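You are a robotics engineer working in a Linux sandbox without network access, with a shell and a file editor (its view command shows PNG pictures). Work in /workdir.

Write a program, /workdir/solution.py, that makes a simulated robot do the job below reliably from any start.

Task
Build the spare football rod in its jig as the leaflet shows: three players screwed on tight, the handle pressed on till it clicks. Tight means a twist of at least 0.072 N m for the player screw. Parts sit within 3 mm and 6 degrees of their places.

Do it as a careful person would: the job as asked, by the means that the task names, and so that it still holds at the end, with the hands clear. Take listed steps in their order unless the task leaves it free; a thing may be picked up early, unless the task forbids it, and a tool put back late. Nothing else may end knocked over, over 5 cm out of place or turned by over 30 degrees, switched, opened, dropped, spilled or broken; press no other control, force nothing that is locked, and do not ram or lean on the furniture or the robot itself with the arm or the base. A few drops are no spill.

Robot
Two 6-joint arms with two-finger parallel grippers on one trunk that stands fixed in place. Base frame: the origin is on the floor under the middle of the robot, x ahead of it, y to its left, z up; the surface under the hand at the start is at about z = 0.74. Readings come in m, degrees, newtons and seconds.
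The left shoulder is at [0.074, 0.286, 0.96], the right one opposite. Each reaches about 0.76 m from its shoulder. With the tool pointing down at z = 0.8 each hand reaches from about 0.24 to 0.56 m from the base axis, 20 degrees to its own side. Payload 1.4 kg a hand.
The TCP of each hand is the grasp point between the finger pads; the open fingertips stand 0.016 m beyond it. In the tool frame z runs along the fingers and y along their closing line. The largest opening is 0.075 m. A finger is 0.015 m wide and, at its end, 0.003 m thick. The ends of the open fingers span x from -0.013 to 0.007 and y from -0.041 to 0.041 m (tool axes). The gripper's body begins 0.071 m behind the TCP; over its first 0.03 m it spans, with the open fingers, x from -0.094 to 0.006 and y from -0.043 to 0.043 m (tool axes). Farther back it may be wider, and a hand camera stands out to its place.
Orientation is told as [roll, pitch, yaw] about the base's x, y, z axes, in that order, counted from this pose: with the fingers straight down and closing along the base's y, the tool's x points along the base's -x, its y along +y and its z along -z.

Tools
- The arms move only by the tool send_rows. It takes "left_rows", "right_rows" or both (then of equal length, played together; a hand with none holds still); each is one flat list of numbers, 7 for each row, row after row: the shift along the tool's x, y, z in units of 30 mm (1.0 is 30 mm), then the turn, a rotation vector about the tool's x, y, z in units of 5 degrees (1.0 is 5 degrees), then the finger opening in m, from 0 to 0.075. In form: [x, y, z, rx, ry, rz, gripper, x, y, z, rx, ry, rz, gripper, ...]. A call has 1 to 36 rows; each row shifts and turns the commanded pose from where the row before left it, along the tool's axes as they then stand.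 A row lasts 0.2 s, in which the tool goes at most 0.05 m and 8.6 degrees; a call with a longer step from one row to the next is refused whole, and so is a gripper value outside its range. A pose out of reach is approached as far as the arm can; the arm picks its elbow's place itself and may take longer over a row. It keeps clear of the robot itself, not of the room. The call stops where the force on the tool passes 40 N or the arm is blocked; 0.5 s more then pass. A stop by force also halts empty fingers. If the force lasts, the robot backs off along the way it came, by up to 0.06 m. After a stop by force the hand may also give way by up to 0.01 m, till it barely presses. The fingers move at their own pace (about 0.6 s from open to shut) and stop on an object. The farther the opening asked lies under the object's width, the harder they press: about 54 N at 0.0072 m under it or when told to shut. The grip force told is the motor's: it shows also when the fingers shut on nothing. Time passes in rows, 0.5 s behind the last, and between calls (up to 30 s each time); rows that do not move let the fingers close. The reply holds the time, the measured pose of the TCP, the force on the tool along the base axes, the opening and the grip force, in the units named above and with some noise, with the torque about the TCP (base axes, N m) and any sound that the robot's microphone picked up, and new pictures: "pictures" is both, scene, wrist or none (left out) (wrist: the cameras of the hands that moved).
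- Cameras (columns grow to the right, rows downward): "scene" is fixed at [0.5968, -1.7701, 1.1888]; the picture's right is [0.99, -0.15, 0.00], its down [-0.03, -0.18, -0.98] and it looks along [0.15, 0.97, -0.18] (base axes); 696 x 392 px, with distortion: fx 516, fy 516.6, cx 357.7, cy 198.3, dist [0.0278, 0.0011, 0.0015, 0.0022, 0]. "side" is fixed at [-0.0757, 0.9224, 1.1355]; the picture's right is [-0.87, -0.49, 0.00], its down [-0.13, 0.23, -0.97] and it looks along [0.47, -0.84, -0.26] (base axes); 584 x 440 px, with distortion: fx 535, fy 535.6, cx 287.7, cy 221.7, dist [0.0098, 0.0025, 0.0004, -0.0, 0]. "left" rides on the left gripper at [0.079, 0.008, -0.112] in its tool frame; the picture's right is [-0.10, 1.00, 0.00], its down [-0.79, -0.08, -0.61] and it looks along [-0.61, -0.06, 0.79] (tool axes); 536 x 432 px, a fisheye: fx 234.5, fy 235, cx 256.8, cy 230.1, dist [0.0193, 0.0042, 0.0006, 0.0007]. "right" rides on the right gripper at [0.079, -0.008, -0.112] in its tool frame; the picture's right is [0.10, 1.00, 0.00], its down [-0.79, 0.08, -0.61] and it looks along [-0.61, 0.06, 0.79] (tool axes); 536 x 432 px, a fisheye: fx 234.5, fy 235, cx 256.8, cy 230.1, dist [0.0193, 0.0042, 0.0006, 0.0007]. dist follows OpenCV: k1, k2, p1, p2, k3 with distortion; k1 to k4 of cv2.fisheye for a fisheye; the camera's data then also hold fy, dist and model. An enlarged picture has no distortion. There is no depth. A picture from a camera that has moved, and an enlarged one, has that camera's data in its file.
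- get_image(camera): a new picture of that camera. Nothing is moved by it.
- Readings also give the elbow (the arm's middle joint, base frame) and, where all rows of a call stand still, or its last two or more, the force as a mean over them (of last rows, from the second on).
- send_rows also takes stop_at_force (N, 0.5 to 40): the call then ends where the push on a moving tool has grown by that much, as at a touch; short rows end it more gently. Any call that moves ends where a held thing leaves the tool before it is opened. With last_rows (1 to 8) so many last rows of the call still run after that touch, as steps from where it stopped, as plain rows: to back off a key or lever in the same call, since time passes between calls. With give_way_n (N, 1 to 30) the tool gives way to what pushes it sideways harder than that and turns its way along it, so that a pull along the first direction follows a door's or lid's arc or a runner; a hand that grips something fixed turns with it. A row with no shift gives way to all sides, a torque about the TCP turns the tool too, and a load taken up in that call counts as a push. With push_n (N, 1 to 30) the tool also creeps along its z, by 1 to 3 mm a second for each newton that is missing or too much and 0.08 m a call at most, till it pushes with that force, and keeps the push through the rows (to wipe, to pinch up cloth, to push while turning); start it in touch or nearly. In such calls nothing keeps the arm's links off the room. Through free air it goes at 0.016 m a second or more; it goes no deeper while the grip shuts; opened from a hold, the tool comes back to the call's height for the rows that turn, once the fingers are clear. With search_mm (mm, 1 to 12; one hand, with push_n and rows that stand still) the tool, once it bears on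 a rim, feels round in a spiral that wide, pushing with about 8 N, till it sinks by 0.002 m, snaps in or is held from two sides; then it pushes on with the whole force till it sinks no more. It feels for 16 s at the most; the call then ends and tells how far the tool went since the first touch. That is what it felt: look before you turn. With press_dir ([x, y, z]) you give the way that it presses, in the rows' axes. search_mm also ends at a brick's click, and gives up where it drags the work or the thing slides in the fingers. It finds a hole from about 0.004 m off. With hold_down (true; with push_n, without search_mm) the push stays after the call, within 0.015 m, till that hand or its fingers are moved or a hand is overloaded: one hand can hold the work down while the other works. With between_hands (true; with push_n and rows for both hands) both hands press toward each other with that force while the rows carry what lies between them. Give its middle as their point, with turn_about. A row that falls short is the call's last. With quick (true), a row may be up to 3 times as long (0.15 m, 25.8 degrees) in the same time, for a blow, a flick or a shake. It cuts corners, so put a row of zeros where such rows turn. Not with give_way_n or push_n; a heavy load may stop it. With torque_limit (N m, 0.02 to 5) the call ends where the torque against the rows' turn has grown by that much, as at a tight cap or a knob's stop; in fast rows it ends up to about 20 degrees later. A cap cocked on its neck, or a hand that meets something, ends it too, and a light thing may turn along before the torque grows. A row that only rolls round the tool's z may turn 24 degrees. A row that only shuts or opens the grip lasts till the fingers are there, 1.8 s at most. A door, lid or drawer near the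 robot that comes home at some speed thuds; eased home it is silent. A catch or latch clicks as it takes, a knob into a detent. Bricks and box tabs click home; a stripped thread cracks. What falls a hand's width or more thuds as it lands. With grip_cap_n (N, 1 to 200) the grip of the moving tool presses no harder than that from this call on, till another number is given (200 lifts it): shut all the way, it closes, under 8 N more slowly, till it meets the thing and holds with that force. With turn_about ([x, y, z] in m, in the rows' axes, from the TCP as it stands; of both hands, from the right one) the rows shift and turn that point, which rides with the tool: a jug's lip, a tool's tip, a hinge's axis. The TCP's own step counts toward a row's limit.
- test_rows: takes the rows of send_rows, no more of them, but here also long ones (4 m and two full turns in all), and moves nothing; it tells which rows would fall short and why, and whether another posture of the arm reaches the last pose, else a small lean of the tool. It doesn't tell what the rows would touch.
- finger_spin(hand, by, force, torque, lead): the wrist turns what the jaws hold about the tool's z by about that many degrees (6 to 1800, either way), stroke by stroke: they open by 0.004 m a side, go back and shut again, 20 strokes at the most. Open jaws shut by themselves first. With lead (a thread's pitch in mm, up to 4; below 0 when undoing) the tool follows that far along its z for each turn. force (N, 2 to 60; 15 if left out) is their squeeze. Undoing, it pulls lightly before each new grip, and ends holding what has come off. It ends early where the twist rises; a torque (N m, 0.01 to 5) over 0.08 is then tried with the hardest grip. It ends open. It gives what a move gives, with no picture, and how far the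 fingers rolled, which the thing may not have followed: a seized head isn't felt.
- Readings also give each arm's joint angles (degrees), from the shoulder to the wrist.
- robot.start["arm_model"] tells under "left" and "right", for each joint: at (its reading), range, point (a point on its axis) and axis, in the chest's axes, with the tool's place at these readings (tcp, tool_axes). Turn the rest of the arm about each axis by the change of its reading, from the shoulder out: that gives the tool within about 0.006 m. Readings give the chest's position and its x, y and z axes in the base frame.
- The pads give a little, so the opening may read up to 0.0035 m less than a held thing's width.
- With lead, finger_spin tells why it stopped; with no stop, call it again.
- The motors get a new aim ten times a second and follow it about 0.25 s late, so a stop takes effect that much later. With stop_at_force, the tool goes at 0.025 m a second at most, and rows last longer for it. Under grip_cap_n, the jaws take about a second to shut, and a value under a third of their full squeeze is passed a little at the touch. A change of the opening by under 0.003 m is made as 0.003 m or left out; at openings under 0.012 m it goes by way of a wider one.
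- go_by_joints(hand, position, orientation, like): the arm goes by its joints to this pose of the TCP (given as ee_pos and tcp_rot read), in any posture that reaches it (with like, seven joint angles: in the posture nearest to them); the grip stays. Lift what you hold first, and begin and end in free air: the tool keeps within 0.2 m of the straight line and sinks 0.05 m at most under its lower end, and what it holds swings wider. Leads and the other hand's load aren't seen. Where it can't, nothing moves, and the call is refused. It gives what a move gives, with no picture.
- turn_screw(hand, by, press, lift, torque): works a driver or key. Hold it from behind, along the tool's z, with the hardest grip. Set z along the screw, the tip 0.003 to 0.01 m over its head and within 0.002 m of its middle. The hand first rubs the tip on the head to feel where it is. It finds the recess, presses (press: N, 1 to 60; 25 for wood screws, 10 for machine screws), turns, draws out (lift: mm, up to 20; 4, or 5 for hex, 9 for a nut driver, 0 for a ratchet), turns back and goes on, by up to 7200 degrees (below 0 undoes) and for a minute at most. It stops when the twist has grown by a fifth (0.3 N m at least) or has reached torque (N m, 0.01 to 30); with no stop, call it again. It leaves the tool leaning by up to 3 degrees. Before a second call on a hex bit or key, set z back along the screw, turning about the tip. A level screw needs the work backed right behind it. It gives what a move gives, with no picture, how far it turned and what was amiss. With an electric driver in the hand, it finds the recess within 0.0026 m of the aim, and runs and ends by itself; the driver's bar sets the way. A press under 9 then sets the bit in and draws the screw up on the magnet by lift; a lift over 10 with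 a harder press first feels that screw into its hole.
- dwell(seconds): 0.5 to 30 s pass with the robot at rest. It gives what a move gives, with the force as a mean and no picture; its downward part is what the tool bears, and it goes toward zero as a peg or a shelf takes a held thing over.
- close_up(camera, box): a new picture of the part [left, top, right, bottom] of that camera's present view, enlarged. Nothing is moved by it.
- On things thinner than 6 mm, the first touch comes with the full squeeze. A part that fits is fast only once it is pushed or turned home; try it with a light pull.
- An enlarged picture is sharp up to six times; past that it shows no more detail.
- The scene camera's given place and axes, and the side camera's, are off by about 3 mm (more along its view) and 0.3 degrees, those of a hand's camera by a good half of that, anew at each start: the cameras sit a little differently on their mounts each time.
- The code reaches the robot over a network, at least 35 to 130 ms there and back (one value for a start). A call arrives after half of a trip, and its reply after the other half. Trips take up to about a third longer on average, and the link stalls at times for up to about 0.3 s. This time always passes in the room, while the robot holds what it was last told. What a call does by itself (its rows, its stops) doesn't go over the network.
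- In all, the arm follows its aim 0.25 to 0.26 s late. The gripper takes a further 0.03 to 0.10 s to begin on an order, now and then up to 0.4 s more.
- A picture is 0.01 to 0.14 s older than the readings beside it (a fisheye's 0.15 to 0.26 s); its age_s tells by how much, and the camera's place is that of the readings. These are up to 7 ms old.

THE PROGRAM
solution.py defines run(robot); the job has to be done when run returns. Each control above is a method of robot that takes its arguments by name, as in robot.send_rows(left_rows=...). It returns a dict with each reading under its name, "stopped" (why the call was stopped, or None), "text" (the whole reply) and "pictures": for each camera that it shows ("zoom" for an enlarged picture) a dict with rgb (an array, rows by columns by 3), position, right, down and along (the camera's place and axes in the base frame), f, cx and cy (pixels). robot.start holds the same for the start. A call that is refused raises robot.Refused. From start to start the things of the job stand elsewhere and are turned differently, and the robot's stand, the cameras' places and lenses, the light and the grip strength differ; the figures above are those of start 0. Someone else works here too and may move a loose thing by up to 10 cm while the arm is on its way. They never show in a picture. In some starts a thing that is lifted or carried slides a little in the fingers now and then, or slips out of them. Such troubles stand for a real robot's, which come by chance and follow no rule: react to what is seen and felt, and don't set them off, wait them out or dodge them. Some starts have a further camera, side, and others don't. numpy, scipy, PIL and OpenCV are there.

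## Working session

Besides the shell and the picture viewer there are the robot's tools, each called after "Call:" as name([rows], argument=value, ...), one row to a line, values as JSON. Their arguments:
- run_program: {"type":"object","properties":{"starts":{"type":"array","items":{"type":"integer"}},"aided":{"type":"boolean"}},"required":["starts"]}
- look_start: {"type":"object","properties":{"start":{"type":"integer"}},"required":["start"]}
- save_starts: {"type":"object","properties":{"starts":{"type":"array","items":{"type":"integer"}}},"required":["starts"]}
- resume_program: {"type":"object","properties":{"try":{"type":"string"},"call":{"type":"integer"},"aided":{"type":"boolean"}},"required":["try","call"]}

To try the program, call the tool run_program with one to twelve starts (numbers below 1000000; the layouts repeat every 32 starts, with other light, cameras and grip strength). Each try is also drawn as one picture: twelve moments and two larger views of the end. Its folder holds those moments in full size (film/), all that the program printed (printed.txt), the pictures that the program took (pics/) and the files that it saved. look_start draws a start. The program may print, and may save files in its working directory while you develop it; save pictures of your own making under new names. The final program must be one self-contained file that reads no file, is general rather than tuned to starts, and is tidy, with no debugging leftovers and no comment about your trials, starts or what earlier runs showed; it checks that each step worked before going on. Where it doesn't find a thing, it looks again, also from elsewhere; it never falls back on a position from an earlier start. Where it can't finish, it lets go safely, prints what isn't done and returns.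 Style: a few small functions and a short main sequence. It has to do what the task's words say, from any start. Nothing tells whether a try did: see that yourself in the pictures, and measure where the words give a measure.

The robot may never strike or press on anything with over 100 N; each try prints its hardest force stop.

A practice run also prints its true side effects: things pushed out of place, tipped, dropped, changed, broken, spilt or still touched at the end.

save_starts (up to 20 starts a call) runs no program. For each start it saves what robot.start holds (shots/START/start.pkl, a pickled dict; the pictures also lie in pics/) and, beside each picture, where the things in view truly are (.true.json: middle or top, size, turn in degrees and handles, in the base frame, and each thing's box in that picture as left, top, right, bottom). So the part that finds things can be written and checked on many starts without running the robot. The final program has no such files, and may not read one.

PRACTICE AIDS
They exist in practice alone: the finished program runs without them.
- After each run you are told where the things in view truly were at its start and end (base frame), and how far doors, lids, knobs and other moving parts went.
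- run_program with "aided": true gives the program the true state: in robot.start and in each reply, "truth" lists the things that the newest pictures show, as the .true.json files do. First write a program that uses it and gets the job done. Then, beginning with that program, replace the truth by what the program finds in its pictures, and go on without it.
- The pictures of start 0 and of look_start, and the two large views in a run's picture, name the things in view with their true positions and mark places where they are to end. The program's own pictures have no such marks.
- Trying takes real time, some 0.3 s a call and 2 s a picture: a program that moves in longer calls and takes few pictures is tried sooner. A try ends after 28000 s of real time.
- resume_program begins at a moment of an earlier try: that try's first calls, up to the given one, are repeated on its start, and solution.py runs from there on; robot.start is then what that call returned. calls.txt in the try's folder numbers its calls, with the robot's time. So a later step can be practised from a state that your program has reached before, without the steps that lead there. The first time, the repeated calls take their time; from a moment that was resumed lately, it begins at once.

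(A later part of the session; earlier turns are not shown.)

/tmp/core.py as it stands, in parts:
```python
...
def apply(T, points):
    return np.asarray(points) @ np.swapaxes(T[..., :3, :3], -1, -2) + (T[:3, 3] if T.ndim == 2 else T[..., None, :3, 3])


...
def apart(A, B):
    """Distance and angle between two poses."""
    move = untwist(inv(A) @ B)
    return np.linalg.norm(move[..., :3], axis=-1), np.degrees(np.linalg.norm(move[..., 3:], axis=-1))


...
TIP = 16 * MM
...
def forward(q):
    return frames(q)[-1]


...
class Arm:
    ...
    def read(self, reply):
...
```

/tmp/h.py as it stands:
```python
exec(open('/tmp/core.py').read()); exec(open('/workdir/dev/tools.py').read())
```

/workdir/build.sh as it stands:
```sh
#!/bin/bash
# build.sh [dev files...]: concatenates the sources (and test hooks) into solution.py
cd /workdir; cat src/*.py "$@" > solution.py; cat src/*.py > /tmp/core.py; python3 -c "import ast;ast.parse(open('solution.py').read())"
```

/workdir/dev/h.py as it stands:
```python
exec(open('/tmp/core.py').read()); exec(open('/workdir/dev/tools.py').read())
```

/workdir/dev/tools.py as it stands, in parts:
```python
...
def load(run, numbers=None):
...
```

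Call:
resume_program(try="042_start51", call=861, aided=true)

```text
start 51: the program ran to its end; ended at 2400 s after 500 calls; force stops 1, the hardest at 40 N; side effects: none; picture: runs/046_start51/film.png
truly, at the start (base frame, m): drilled steel rod middle [0.627, 0.24, 0.762], turned 87.0 degrees; player back half middle [0.311, 0.5, 0.749], turned 2.0 degrees; player front half middle [0.368, 0.015, 0.747], turned 171.0 degrees; player back half middle [0.343, 0.383, 0.749], turned -74.0 degrees; player front half middle [0.343, -0.104, 0.747], turned -127.0 degrees; player back half middle [0.353, 0.225, 0.749], turned -8.0 degrees; player front half middle [0.443, -0.313, 0.747], turned 178.0 degrees; player screw middle [0.457, -0.061, 0.743], turned 137.0 degrees; player screw middle [0.313, 0.039, 0.743], turned 141.0 degrees; player screw middle [0.732, -0.092, 0.743], turned 159.0 degrees; rod handle middle [0.552, -0.168, 0.756], turned -91.0 degrees; screw block middle [0.435, -0.14, 0.75], turned -90.0 degrees; electric cross screwdriver middle [0.55, -0.291, 0.899], turned 0.0 degrees; way bar (green end pushed in: it drives in; red: o middle [0.55, -0.296, 0.848], slid to 0.005 (shut -0.005, open 0.005); electric cross screwdriver shaft middle [0.55, -0.29, 0.795], turned to -0.0 degrees (shut 0.0, open 360.0); tool block middle [0.55, -0.29, 0.775], turned 0.0 degrees
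truly, at the end (base frame, m): drilled steel rod middle [0.495, 0.16, 0.784], turned 24.0 degrees; player back half middle [0.475, 0.19, 0.779], turned -90.0 degrees; player front half middle [0.475, 0.38, 0.791], turned -90.0 degrees; player back half middle [0.475, 0.38, 0.779], turned -90.0 degrees; player front half middle [0.475, 0.0, 0.791], turned -90.0 degrees; player back half middle [0.475, 0.0, 0.779], turned -90.0 degrees; player front half middle [0.475, 0.189, 0.791], turned -90.0 degrees; player screw middle [0.495, 0.38, 0.786], turned -54.0 degrees; player screw middle [0.495, 0.19, 0.786], turned -3.0 degrees; rod handle middle [0.552, -0.168, 0.756], turned -91.0 degrees; rod rest middle [0.627, 0.24, 0.751], turned -93.0 degrees; spare rod leaflet middle [0.82, 0.188, 0.873], turned -89.0 degrees; screw block middle [0.435, -0.14, 0.75], turned -90.0 degrees; cross screwdriver middle [0.499, 0.594, 0.755], turned -2.0 degrees; electric cross screwdriver middle [0.55, -0.291, 0.899], turned 0.0 degrees; way bar (green end pushed in: it drives in; red: o middle [0.55, -0.296, 0.848], slid to 0.005 (shut -0.005, open 0.005)
truly, parts that move: way bar (green end pushed in: it drives in; red: o slides from -5 (shut) to 5 (open) mm: 5 at the start, 5 to 5 on the way, 5 at the end; electric cross screwdriver shaft turns from 0 (shut) to 360 (open) degrees: -0 at the start, -0 to -0 on the way, -0 at the end
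```

```bash
cd /workdir && R=$(ls runs | tail -1); echo $R; grep -E "STROKE|TROUBLE|STOPPED|HEARD|STEP" runs/$R/notes.txt | sed -E 's/ 0\.00[0-9]{8,}//; s/ -?[0-9.]+e-[0-9]+//' | cut -c1-110
```

```text
046_start51
[861] STEP 14 tightening the right screw clock 1430.9 1430.9
[874] STROKE right 25 90.0 -25.0 gap 3.66 0.0079 41.9 0.165 False 115 
[884] STROKE right 25 90.0 -25.0 gap 3.30 0.0077 40.4 0.165 False 230 
[896] STROKE right 25 90.0 -25.0 gap 2.87 0.0077 40.3 0.165 False 345 
[908] STROKE right 25 90.0 -25.0 gap 2.59 0.0077 40.6 0.165 False 460 
[920] STROKE right 25 90.0 -25.0 gap 3.06 0.0077 42.4 0.165 False 575 
[928] STROKE right 25 90.0 -25.0 gap 3.00 0.0077 41.9 0.165 False 690 
[938] STROKE right 25 90.0 -25.0 gap 2.57 0.0077 41.1 0.165 False 804 
[948] STROKE right 25 90.0 -25.0 gap 2.20 0.0077 41.2 0.165 False 919 
[954] STROKE right 25 90.0 -25.0 gap 1.55 0.0077 40.7 0.165 False 1034 
[962] STROKE right 25 90.0 -25.0 gap 1.19 0.0077 40.6 0.165 False 1149 
[968] STROKE right 25 90.0 -25.0 gap 0.97 0.0077 41.6 0.165 False 1263 
[980] STROKE right 25 90.0 -25.0 gap 0.67 0.0079 40.9 0.165 False 1379 
[990] STROKE right 25 90.0 -25.0 gap 0.57 0.0077 39.1 0.165 False 1493 
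[1006] STROKE right 25 90.0 -25.0 gap 0.41 0.0077 41.4 0.165 False 1608 
[1022] STROKE right 25 90.0 -25.0 gap 0.18 0.0077 56.2 0.165 False 1723 
[1032] STROKE right 25 90.0 -25.0 gap 0.07 0.0077 56.0 0.165 False 1837 
[1044] STROKE right 25 90.0 -25.0 gap -0.05 0.0075 56.5 0.165 False 1952 
[1060] STROKE right 25 90.0 15.0 gap -0.26 -0.0004352479359049314 0.0077 56.1 0.165 False 2027 
[1070] STROKE right 25 90.0 65.0 gap -0.11 -0.00018965772648750663 0.0075 56.1 0.165 False 2052 
[1080] STROKE right 25 90.0 65.0 gap -0.12 -0.00020678515565859985 0.0075 55.8 0.15324831722690674 False 2076 
[1090] STROKE right 25 90.0 65.0 gap -0.21 -0.00034233299876076755 0.0077 56.6 0.1384531421108935 False 2101 
[1097] STROKE right 25 90.0 65.0 gap -0.35 -0.000578456948817101 0.0075 55.7 0.12352294687146119 True 2118 
[1107] STROKE right 25 90.0 65.0 gap -0.17 -0.0002870512315214426 0.0077 56.4 0.1131318633490952 False 2143 
[1118] STROKE right 25 90.0 65.0 gap -0.13 -0.00021548007538183846 0.0077 56.0 0.1 True 2154 
[1135] STROKE right 25 90.0 65.0 gap -0.15 -0.0002444967124531853 0.0077 56.7 0.1 True 2163 
[1138] STEP 15 tightening the middle screw clock 1435.0 1946.6
[1157] STROKE left 10 65.0 -85.0 gap 3.98 0.0077 41.9 0.165 False 150 
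[1173] STROKE left 10 65.0 -85.0 gap 3.89 0.0077 41.4 0.165 False 299 
[1189] STROKE left 10 65.0 -85.0 gap 3.22 0.0077 40.5 0.165 False 449 
[1199] STROKE left 10 65.0 -85.0 gap 3.21 0.0077 40.3 0.165 False 600 
[1209] STROKE left 10 65.0 -85.0 gap 2.96 0.0077 40.1 0.165 False 749 
[1221] STROKE left 10 65.0 -85.0 gap 2.46 0.0077 41.5 0.165 False 899 
[1237] STROKE left 10 65.0 -85.0 gap 2.13 0.0077 41.5 0.165 False 1049 
[1251] STROKE left 10 65.0 -85.0 gap 1.77 0.0077 40.7 0.165 False 1199 
[1259] STROKE left 10 65.0 -85.0 gap 1.60 0.0077 41.5 0.165 False 1349 
[1265] STROKE left 10 65.0 -85.0 gap 1.53 0.0077 41.0 0.165 False 1499 
[1273] STROKE left 10 65.0 -85.0 gap 1.20 0.0077 41.7 0.165 False 1649 
[1285] STROKE left 10 65.0 -85.0 gap 1.17 0.0077 41.6 0.165 False 1799 
[1293] STROKE left 10 65.0 -85.0 gap 0.93 0.0077 56.0 0.165 False 1949 
[1303] STROKE left 10 65.0 -15.0 gap 0.73 0.0073 55.8 0.165 False 2027 
[1311] STROKE left 10 65.0 40.0 gap 0.47 0.0073 56.4 0.165 False 2051 
[1324] STROKE left 10 65.0 40.0 gap 0.36 0.0075 56.4 0.15334060206166136 True 2055 
[1336] STROKE left 10 65.0 40.0 gap 0.49 0.0077 56.0 0.1509343598273807 False 2080 
[1349] STROKE left 10 65.0 40.0 gap 0.24 0.0075 56.1 0.13622952208180839 True 2087 
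[1358] STROKE left 10 65.0 40.0 gap 0.14 0.0075 56.2 0.13198938451981218 True 2094 
[1361] STEP 16 the handle clock 2399.9 1954.8
```

```bash
cd /workdir && cat dev/t_turn.py; python3 dev/t_turn.py 046_start51 042_start51 042_start14
```

```text
import pickle, sys, re, numpy as np
for run in sys.argv[1:]:
    L = pickle.load(open(f'/workdir/runs/{run}/log.pkl','rb'))
    sb = [t for r in L for t in r['truth'] or [] if t['name']=='screw block']
    hist = {}
    for r in L:
        for t in r['truth'] or []:
            if t['name']=='player screw' and 0.783 < t['centre'][2] < 0.7925:
                h = hist.setdefault(round(t['centre'][1],2), [])
                if not h or abs((h[-1]-t['yaw']+180)%360-180) > 1: h.append(t['yaw'])
    for y,h in hist.items():
        d = (-np.diff(h)+60)%360-60
        print(run, y, 'total', d.sum(), d.astype(int).tolist())
046_start51 0.0 total 2081.0 [115, 115, 115, 115, 115, 115, 114, 115, 115, 115, 114, 115, 114, 115, 102, 115, 114, 61, 14, 22, 25, 21]
046_start51 0.38 total 0.0 []
046_start51 0.19 total 2028.0 [149, 150, 150, 150, 149, 150, 149, 150, 149, 150, 150, 149, 149, 68, 11, 2, 3]
042_start51 0.38 total 2023.0 [151, 150, 150, 150, 149, 150, 150, 149, 151, 150, 149, 150, 149, 71, 2, 2]
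042_start51 0.0 total 2022.0 [115, 114, 115, 114, 115, 51, 115, 115, 115, 115, 115, 114, 115, 114, 115, 114, 114, 103, 34]
042_start51 0.19 total 2026.0 [150, 149, 150, 150, 149, 149, 150, 149, 149, 149, 149, 150, 150, 73, 7, 3]
042_start14 0.23 total 2087.0 [150, 150, 149, 150, 150, 149, 150, 149, 150, 150, 149, 149, 149, 65, 11, 23, 24, 20]
042_start14 -0.15 total 2017.0 [150, 149, 151, 150, 150, 150, 151, 149, 151, 149, 150, 150, 150, 57, 4, 6]
042_start14 0.04 total 2024.0 [129, 130, 129, 130, 130, 129, 129, 131, 129, 129, 129, 131, 129, 129, 130, 77, 2, 2]
```

```bash
cd /workdir && cat > dev/t_twist.py <<'E'
exec(open('/workdir/dev/h.py').read())
import os, re
rows = []
for run in sorted(os.listdir('/workdir/runs')):
    if run[:3] not in sys.argv[1].split(','): continue
    L = pickle.load(open(f'/workdir/runs/{run}/log.pkl', 'rb')); M = pickle.load(open(f'/workdir/runs/{run}/moves.pkl', 'rb'))
    strokes = [(int(m[1]), m[2].split()) for m in re.finditer(r'\[(\d+)\] STROKE (.*)', open(f'/workdir/runs/{run}/notes.txt').read())]
    def yaw(n, after, y):
        for r in (L if after else L[::-1]):
            if (r['n'] > n) == after:
                for t in r['truth'] or []:
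                    if t['name'] == 'player screw' and 0.783 < t['centre'][2] < 0.7925 and abs(t['centre'][1] - y) < 0.02: return t['yaw']
        return None
    sb = [t for r in L for t in r['truth'] or [] if t['name'] == 'screw block']
    if not strokes: continue
    y0 = sb[0]['centre'][1] + 0.33; total = {}; free = {}
    for n, s in strokes:
        ms = [m for m in M if n - 3 < m['n'] <= n]; m = ms[-1]; y = round(apply(m['tool'], TIP * Z)[1] / 0.19) * 0.19
        a, b = yaw(n, False, y + y0), yaw(n, True, y + y0)
        if a is None or b is None: continue
        d = (a - b + 60) % 360 - 60; total[y] = total.get(y, 0) + d
        went = apart(forward(m['q0']), forward(m['q']))[1]; lag = (m['aim'] - m['q'])[5]
        if total[y] < 1900: free.setdefault(y, []).append((m['torque'][2], lag))
        else:
            f = np.median(free[y], 0)
            rows.append((total[y], d, went, m['torque'][2] - f[0], (lag - f[1]), float(s[1]), 'True' in s, float(s[8]), float(s[7])))
R = np.array(rows); R = R[np.argsort(R[:, 0])]
for lo, hi in zip(range(1900, 2100, 20), range(1920, 2120, 20)):
    for stop in (0, 1):
        m = (R[:, 0] >= lo) & (R[:, 0] < hi) & (R[:, 6] == stop)
        if m.any(): print(lo, 'stop' if stop else 'free', 'n', m.sum(), 'slip', np.percentile(R[m, 2] - R[m, 1], (10, 50, 90)).round(), 'dTz', np.percentile(R[m, 3], (0, 25, 50, 75, 100)).round(3), 'lag', np.percentile(R[m, 4], (25, 50, 75)).round(2), 'limit', R[m, 7].min().round(2), R[m, 7].max().round(2))
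E
python3 dev/t_twist.py 039,042,046; grep -h HEARD runs/0[34]*/notes.txt | sed 's/^\[[0-9]*\] //' | sort | uniq -c
```

```text
1900 free n 1 slip [-0. -0. -0.] dTz [0.05 0.05 0.05 0.05 0.05] lag [0. 0. 0.] limit 45.7 45.7
1920 free n 3 slip [ 1.  4. 10.] dTz [-0.035 -0.015  0.005  0.065  0.125] lag [-0.04  0.11  0.4 ] limit 55.7 56.5
1940 free n 42 slip [-0.  1.  1.] dTz [-0.035  0.     0.012  0.035  0.075] lag [0.03 0.13 0.29] limit 50.9 60.7
1960 free n 2 slip [ 9. 23. 36.] dTz [0.03  0.046 0.062 0.079 0.095] lag [0.39 0.51 0.64] limit 52.2 56.3
1960 stop n 2 slip [20. 20. 20.] dTz [-0.055 -0.048 -0.04  -0.032 -0.025] lag [-0.68 -0.65 -0.63] limit 55.8 55.9
1980 free n 1 slip [14. 14. 14.] dTz [0.155 0.155 0.155 0.155 0.155] lag [0.47 0.47 0.47] limit 56.1 56.1
1980 stop n 3 slip [ 7.  9. 10.] dTz [-0.12  -0.095 -0.07  -0.05  -0.03 ] lag [-0.7  -0.69 -0.64] limit 58.3 59.6
2000 free n 90 slip [10. 21. 24.] dTz [-0.01   0.05   0.075  0.104  0.175] lag [0.45 0.63 0.82] limit 50.2 60.5
2000 stop n 40 slip [ 1.  6. 22.] dTz [-0.11  -0.071 -0.06  -0.049 -0.02 ] lag [-0.69 -0.61 -0.52] limit 50.4 60.3
2020 free n 28 slip [11. 23. 24.] dTz [0.    0.049 0.07  0.096 0.145] lag [0.38 0.64 0.85] limit 51.0 59.1
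2020 stop n 42 slip [ 1. 11. 20.] dTz [-0.1   -0.075 -0.053 -0.035 -0.015] lag [-0.8  -0.66 -0.58] limit 50.7 60.0
2040 free n 6 slip [0. 2. 2.] dTz [0.025 0.035 0.038 0.044 0.06 ] lag [0.3  0.39 0.44] limit 50.7 56.2
2040 stop n 7 slip [ 5. 16. 18.] dTz [-0.075 -0.065 -0.045 -0.038 -0.03 ] lag [-0.91 -0.83 -0.68] limit 50.6 55.9
2060 free n 4 slip [-0.  0.  1.] dTz [-0.03  -0.004  0.035  0.07   0.085] lag [0.22 0.34 0.46] limit 51.1 56.6
2060 stop n 2 slip [20. 20. 20.] dTz [-0.065 -0.06  -0.055 -0.05  -0.045] lag [-0.49 -0.48 -0.47] limit 55.8 56.5
2080 free n 3 slip [2. 3. 4.] dTz [0.07  0.078 0.085 0.085 0.085] lag [0.31 0.43 0.52] limit 51.4 56.4
2080 stop n 5 slip [ 3. 10. 14.] dTz [-0.08  -0.065 -0.045 -0.035 -0.015] lag [-0.78 -0.73 -0.69] limit 51.1 56.7
     33 HEARD snap
```

```bash
cd /workdir && python3 - <<'E'
import sys; sys.argv = ['', '039,042,046']
s = open('/workdir/dev/t_twist.py').read().replace("float(s[8]), float(s[7])))", "float(s[8]), float(s[7]), int(run[:3]) * 1000 + int(run[9:]), y))")
s = s[:s.index('R = np.array(rows)')]
exec(s)
R = np.array(rows); keys = sorted({(r[9], r[10]) for r in rows})
for k in keys:
    r = R[(R[:, 9] == k[0]) & (R[:, 10] == k[1])]
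    print(int(k[0]), '%5.2f' % k[1], 't%d' % r[0, 5], 'g%d' % r[-1, 7], ' '.join('%d%s' % (x[0], '!' if x[6] else '(%d,%.1f)' % (x[3] * 100, x[4])) for x in r))
E
```

```text
39006 -0.19 t10 g52 1943(5,-0.0) 2011(11,0.5) 2020(10,0.5) 2022(5,0.2) 2022(0,-0.4) 2023(6,0.6) 2023! 2048(4,0.0) 2047! 2048!
39006  0.00 t10 g51 1944(0,0.1) 2004(13,0.7) 2014(12,0.9) 2015! 2016(7,0.9) 2017!
39006  0.19 t10 g51 1946(-2,-0.1) 2004(4,0.3) 2010(3,0.3) 2012(0,0.4) 2012! 2013!
39010 -0.19 t20 g58 2011(3,0.5) 2015! 2017!
39010  0.00 t20 g58 1915(5,0.0) 2006(3,1.0) 2011(12,1.1) 2012(6,1.0) 2013(11,0.5) 2021! 2022!
39010  0.19 t10 g59 1947(5,-0.3) 2016(17,1.0) 2017(7,0.5) 2018(6,0.5) 2017! 2018(10,0.5) 2018! 2018!
39012 -0.19 t15 g54 1944(-3,0.1) 2003(7,0.8) 2014(4,0.7) 2015! 2016!
39012  0.00 t10 g54 1949(6,0.3) 2002(8,0.5) 2019(6,0.9) 2020! 2021!
39012  0.19 t10 g53 1947(2,0.0) 2017(10,1.3) 2018(15,0.7) 2019(7,0.7) 2019(13,0.8) 2019(9,0.5) 2020! 2021!
39013 -0.19 t25 g51 1965(3,0.3) 2000(3,0.4) 2003(1,0.4) 2006(6,0.3) 2009! 2010!
39013  0.00 t10 g52 1941(4,0.0) 2005(9,0.3) 2020(7,0.6) 2020! 2021!
39013  0.19 t10 g51 1943(7,0.2) 2003(15,0.7) 2009(4,0.9) 2015! 2018!
39018 -0.19 t10 g55 1939(-3,0.1) 2005(8,0.2) 2018(10,0.6) 2023(6,1.0) 2023(9,0.7) 2046(3,0.3) 2046! 2046!
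39018  0.00 t10 g55 1948(2,-0.2) 2017(7,0.6) 2018(5,0.4) 2019(5,0.3) 2021(4,0.5) 2021! 2021!
39018  0.19 t10 g55 1952(0,0.4) 2018(12,0.7) 2019(7,1.0) 2019(6,0.4) 2021(9,0.7) 2021(3,0.7) 2021(6,0.6) 2021!
39020 -0.19 t10 g55 1946(4,0.1) 2016(6,0.9) 2017(3,0.7) 2018(1,0.7) 2017! 2019(0,0.8) 2018! 2018!
39020  0.00 t10 g54 1944(3,0.2) 2018!
39020  0.19 t10 g54 1944(0,0.3) 2010(11,0.7) 2011(17,0.8) 2013(6,0.9) 2014(8,0.4) 2013! 2013!
39021 -0.19 t10 g59 1945(-3,0.0) 2016! 2021!
39021  0.00 t10 g60 1948(0,0.2) 2016(9,0.6) 2022!
39021  0.19 t10 g60 1947(0,-0.0) 2012! 2020!
42014 -0.19 t10 g56 1950(3,0.4) 2007(5,0.4) 2011(8,0.4) 2017!
42014  0.00 t20 g56 1943(3,0.2) 2020(12,0.9) 2022(9,0.6) 2022! 2024!
42014  0.19 t10 g56 1945(0,0.1) 2010(8,0.6) 2021(14,0.7) 2044(2,0.5) 2068(6,0.4) 2088(8,0.6) 2088! 2088!
42015 -0.19 t10 g51 1942(0,0.3) 2013(2,0.9) 2022! 2046(4,0.5) 2046! 2047!
42015  0.00 t15 g51 2011(9,0.6) 2024(4,0.2) 2046(6,0.4) 2070(-3,0.3) 2093(7,0.4) 2092!
42015  0.19 t10 g50 1951(0,-0.2) 2019! 2020!
42017 -0.19 t10 g58 1947(2,0.3) 1980! 1980! 1980!
42017  0.00 t10 g59 1945(3,-0.1) 2013(5,0.5) 2015(2,0.2) 2017(3,0.1) 2016! 2019(0,0.4) 2018!
42017  0.19 t10 g58 1948(-3,-0.1) 2023! 2025(3,0.4) 2026! 2027!
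42019 -0.19 t25 g55 1953(0,0.1) 2006(7,0.8) 2014! 2015!
42019  0.00 t10 g56 1947(0,0.2) 2015(16,1.0) 2016(7,0.5) 2017(6,0.5) 2019(6,0.6) 2019!
42019  0.19 t10 g56 1948(0,0.1) 2006(7,0.7) 2008(4,0.8) 2010(5,0.5) 2012(1,0.5) 2012! 2014!
42021 -0.19 t10 g59 1940(-2,0.1) 2009(4,0.7) 2019! 2023!
42021  0.00 t10 g59 1944(0,0.2) 2010(10,0.5) 2028!
42021  0.19 t10 g59 1944(3,-0.0) 2015(7,0.7) 2023! 2028!
42046 -0.19 t10 g55 1947(4,0.2) 2016! 2018(16,0.4) 2018(12,0.3) 2020(6,0.1) 2021(7,-0.1) 2020!
42046  0.00 t20 g56 1940(1,0.0) 2014(13,0.9) 2021(11,1.1) 2021! 2023(12,0.9) 2024! 2024!
42046  0.19 t10 g55 1948(6,0.4) 2010(11,0.9) 2019(8,0.8) 2020(12,0.8) 2043(3,0.4) 2068(8,0.7) 2068! 2068!
42047 -0.19 t10 g51 1942(3,0.1) 2000(7,0.9) 2017(8,0.9) 2019(6,0.8) 2020! 2021!
42047  0.00 t15 g50 2007(3,0.5) 2007(3,0.3) 2008(7,0.4) 2009(7,0.2) 2010(4,0.5) 2010!
42047  0.19 t10 g51 1946(3,0.5) 2001(10,0.7) 2012(5,0.8) 2013! 2014!
42051 -0.19 t25 g55 1937(12,0.7) 1971(9,0.8) 1972! 1972!
42051  0.00 t10 g55 1943(3,0.3) 2016(5,1.0) 2023! 2026!
42051  0.19 t10 g56 1948(3,0.4) 2019! 2021(9,1.2) 2022(4,1.0) 2023(6,0.7) 2024(9,1.0) 2023! 2023!
42052 -0.19 t10 g55 1943(0,0.3) 2007(13,0.6) 2014!
42052  0.00 t10 g54 1948(0,0.3) 2016! 2019(6,0.8) 2020! 2021!
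42052  0.19 t10 g54 1942(-1,0.1) 2013(16,0.9) 2023! 2026!
46051 -0.19 t25 g56 1938(0,-0.2) 1999(15,0.5) 2013(7,0.3) 2035(3,0.3) 2060(0,-0.0) 2059! 2081(8,0.2) 2081! 2080!
46051  0.00 t10 g56 1944(0,0.1) 2012(8,0.9) 2023(4,0.6) 2025! 2028(12,0.3) 2028!
```

```bash
cd /workdir && python3 dev/t_turn.py 042_start17; grep -E "STROKE|TROUBLE|STEP 1?1[345]" runs/042_start17/notes.txt | sed -E 's/ 0\.00[0-9]{8,}//; s/ -?[0-9.]+e-[0-9]+//' | cut -c1-120 | sed -n '/right screw/,/middle screw/p'
```

```text
042_start17 0.28 total 2027.0 [150, 149, 150, 150, 150, 150, 150, 149, 150, 150, 149, 151, 150, 75, 2, 2]
042_start17 -0.1 total 1980.0 [150, 149, 150, 150, 150, 150, 150, 150, 150, 150, 150, 149, 149, 33]
042_start17 0.09 total 2019.0 [150, 151, 149, 150, 148, 150, 150, 149, 150, 149, 150, 150, 149, 68, 2, 2, 2]
[655] STEP 14 tightening the right screw clock 1197.6 733.7
[666] STROKE right 10 105.0 -45.0 gap 4.23 0.0078 44.6 0.165 False 150 
[676] STROKE right 10 105.0 -45.0 gap 4.28 0.0078 42.2 0.165 False 300 
[690] STROKE right 10 105.0 -45.0 gap 4.39 0.0078 41.3 0.165 False 450 
[698] STROKE right 10 105.0 -45.0 gap 4.47 0.0077 43.6 0.165 False 600 
[706] STROKE right 10 105.0 -45.0 gap 4.17 0.0078 43.2 0.165 False 750 
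[716] STROKE right 10 105.0 -45.0 gap 3.64 0.0078 42.2 0.165 False 900 
[726] STROKE right 10 105.0 -45.0 gap 3.30 0.0077 42.5 0.165 False 1050 
[742] STROKE right 10 105.0 -45.0 gap 3.02 0.0078 42.8 0.165 False 1200 
[752] STROKE right 10 105.0 -45.0 gap 2.46 0.0078 42.3 0.165 False 1350 
[762] STROKE right 10 105.0 -45.0 gap 2.20 0.0077 23.8 0.165 False 1500 
[770] STROKE right 10 105.0 -45.0 gap 1.39 0.0075 44.8 0.165 False 1650 
[780] STROKE right 10 105.0 -45.0 gap 0.91 0.0077 43.9 0.165 False 1800 
[792] STROKE right 10 105.0 -45.0 gap 1.16 0.0074 58.6 0.165 False 1949 
[801] STROKE right 10 105.0 25.0 gap 1.15 0.0074 58.7 0.165 True 1992 
[810] STROKE right 10 105.0 65.0 gap 1.15 0.0074 59.6 0.165 True 2001 
[819] STROKE right 10 105.0 75.0 gap 0.78 0.0074 58.3 0.165 True 2007 
[822] STEP 15 tightening the middle screw clock 1202.5 1577.4
```

```bash
cd /workdir && python3 - <<'E'
import pickle
L = pickle.load(open('/workdir/runs/042_start17/log.pkl','rb'))
for k, r in enumerate(L):
    if 650 < r['n'] < 830 or k == len(L) - 1:
        print(k, r['n'], [(t['name'][7:12], t['centre'], t.get('yaw')) for t in r['truth'] or [] if t['name'].startswith('player') and abs(t['centre'][1] + 0.1) < 0.02 and t['centre'][2] > 0.77])
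print([t for t in L[-8]['truth'] if t['name'] == 'player screw'][:1])
E
awk -F'[][]' '$2>755 && $2<823' runs/042_start17/notes.txt | grep -E "refine" | cut -c1-150
```

```text
135 661 [('front', [0.424, -0.1, 0.791], -90.0), ('back ', [0.425, -0.1, 0.779], -90.0), ('screw', [0.445, -0.1, 0.791], -139.0)]
136 669 [('front', [0.426, -0.101, 0.791], -90.0), ('back ', [0.425, -0.1, 0.779], -91.0), ('screw', [0.445, -0.1, 0.79], 71.0)]
137 679 [('front', [0.426, -0.101, 0.791], -91.0), ('back ', [0.425, -0.1, 0.779], -90.0), ('screw', [0.445, -0.1, 0.79], -78.0)]
138 693 [('front', [0.425, -0.101, 0.791], -91.0), ('back ', [0.425, -0.1, 0.779], -91.0), ('screw', [0.445, -0.1, 0.79], 132.0)]
139 701 [('front', [0.425, -0.101, 0.791], -91.0), ('back ', [0.425, -0.1, 0.779], -91.0), ('screw', [0.445, -0.1, 0.789], -18.0)]
140 709 [('front', [0.425, -0.101, 0.791], -91.0), ('back ', [0.425, -0.1, 0.779], -91.0), ('screw', [0.445, -0.1, 0.789], -168.0)]
141 719 [('front', [0.425, -0.101, 0.791], -91.0), ('back ', [0.425, -0.1, 0.779], -91.0), ('screw', [0.445, -0.1, 0.789], 42.0)]
142 729 [('front', [0.425, -0.101, 0.791], -91.0), ('back ', [0.425, -0.1, 0.779], -91.0), ('screw', [0.445, -0.1, 0.788], -108.0)]
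143 745 [('front', [0.425, -0.101, 0.791], -91.0), ('back ', [0.425, -0.1, 0.779], -91.0), ('screw', [0.445, -0.1, 0.788], 102.0)]
144 755 [('front', [0.424, -0.101, 0.791], -91.0), ('back ', [0.425, -0.1, 0.779], -90.0), ('screw', [0.445, -0.1, 0.788], -48.0)]
145 765 [('front', [0.425, -0.1, 0.791], -90.0), ('back ', [0.425, -0.1, 0.779], -91.0), ('screw', [0.445, -0.1, 0.787], 162.0)]
146 773 [('front', [0.425, -0.101, 0.791], -91.0), ('back ', [0.425, -0.1, 0.779], -91.0), ('screw', [0.445, -0.1, 0.787], 12.0)]
147 783 [('front', [0.424, -0.101, 0.791], -91.0), ('back ', [0.425, -0.1, 0.779], -90.0), ('screw', [0.445, -0.1, 0.787], -137.0)]
148 795 [('front', [0.425, -0.101, 0.791], -91.0), ('back ', [0.425, -0.1, 0.779], -91.0), ('screw', [0.445, -0.1, 0.786], 74.0)]
149 804 [('front', [0.425, -0.101, 0.791], -91.0), ('back ', [0.425, -0.1, 0.779], -90.0), ('screw', [0.445, -0.1, 0.786], 41.0)]
150 813 [('front', [0.425, -0.101, 0.791], -91.0), ('back ', [0.425, -0.1, 0.779], -90.0), ('screw', [0.445, -0.1, 0.786], 41.0)]
151 828 [('front', [0.425, -0.101, 0.791], -90.0), ('back ', [0.425, -0.1, 0.779], -90.0), ('screw', [0.445, -0.1, 0.786], 41.0)]
194 1103 [('front', [0.425, -0.1, 0.791], -90.0), ('back ', [0.425, -0.1, 0.779], -90.0), ('screw', [0.445, -0.1, 0.786], 42.0)]
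[{'name': 'player screw', 'centre': [0.445, 0.28, 0.786], 'size': [0.009, 0.009, 0.031], 'yaw': -27.0, 'tilt': 0, 'foot_top_z': [0.771, 0.802]}]
[765] v145 refine front 0.78 (-0.4 -190.3 -0.4 | -0.2 -0.1 -0.4) moved [-0.4 -0.3 -0.4 -0.2 -0.1 -0.4]
[765] v145 refine screw 0.74 (-0.3 -190.2 18.7 | -10.3 89.8 -10.7) moved [ 1.5 -0.2 -0.3  0.4 -0.2 -0. ]
[773] v146 refine front 0.78 (0.2 -190.5 -0.3 | -0.1 -0.2 -0.5) moved [ 0.2 -0.5 -0.3 -0.1 -0.2 -0.5]
[773] v146 refine screw 0.68 (0.3 -190.4 18.5 | -9.2 89.8 -9.7) moved [ 0.9 -0.4  0.3  0.5 -0.2 -0. ]
[783] v147 refine front 0.78 (-0.5 -191.2 -0.3 | -0.2 -0.1 -0.7) moved [-0.5 -1.2 -0.3 -0.2 -0.1 -0.7]
[783] v147 refine screw 0.57 (-0.3 -191.1 19.2 | -8.6 89.8 -9.3) moved [-0.3 -1.1 -0.3  0.7 -0.2 -0. ]
[795] v148 refine front 0.75 (-0.1 -190.5 -0.5 | -0.1 -0.1 -0.6) moved [-0.1 -0.5 -0.5 -0.1 -0.1 -0.6]
[795] v148 refine screw 0.72 (-0.2 -190.4 18.8 | -51.6 89.7 -52.2) moved [ 0.3 -0.4 -0.2  0.6 -0.2 -0.3]
[804] v149 refine front 0.77 (-0.0 -190.6 -0.5 | -0.1 -0.1 -0.5) moved [-0.  -0.6 -0.5 -0.1 -0.1 -0.5]
[804] v149 refine screw 0.70 (-0.1 -190.5 18.7 | -59.9 89.8 -60.5) moved [ 0.5 -0.5 -0.1  0.5 -0.1 -0.2]
[813] v150 refine front 0.75 (0.2 -190.5 -0.6 | -0.1 -0.1 -0.5) moved [ 0.2 -0.5 -0.6 -0.1 -0.1 -0.5]
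[813] v150 refine screw 0.74 (0.2 -190.5 18.0 | 30.8 89.9 30.4) moved [ 1.2 -0.5  0.2  0.5 -0.1  0.1]
```

```bash
cd /workdir && cp -r src dev/src_v7 && ./build.sh dev/hooks.py && python3 -c "exec(open('/tmp/core.py').read()); print('ok')"
```

```text
ok
```

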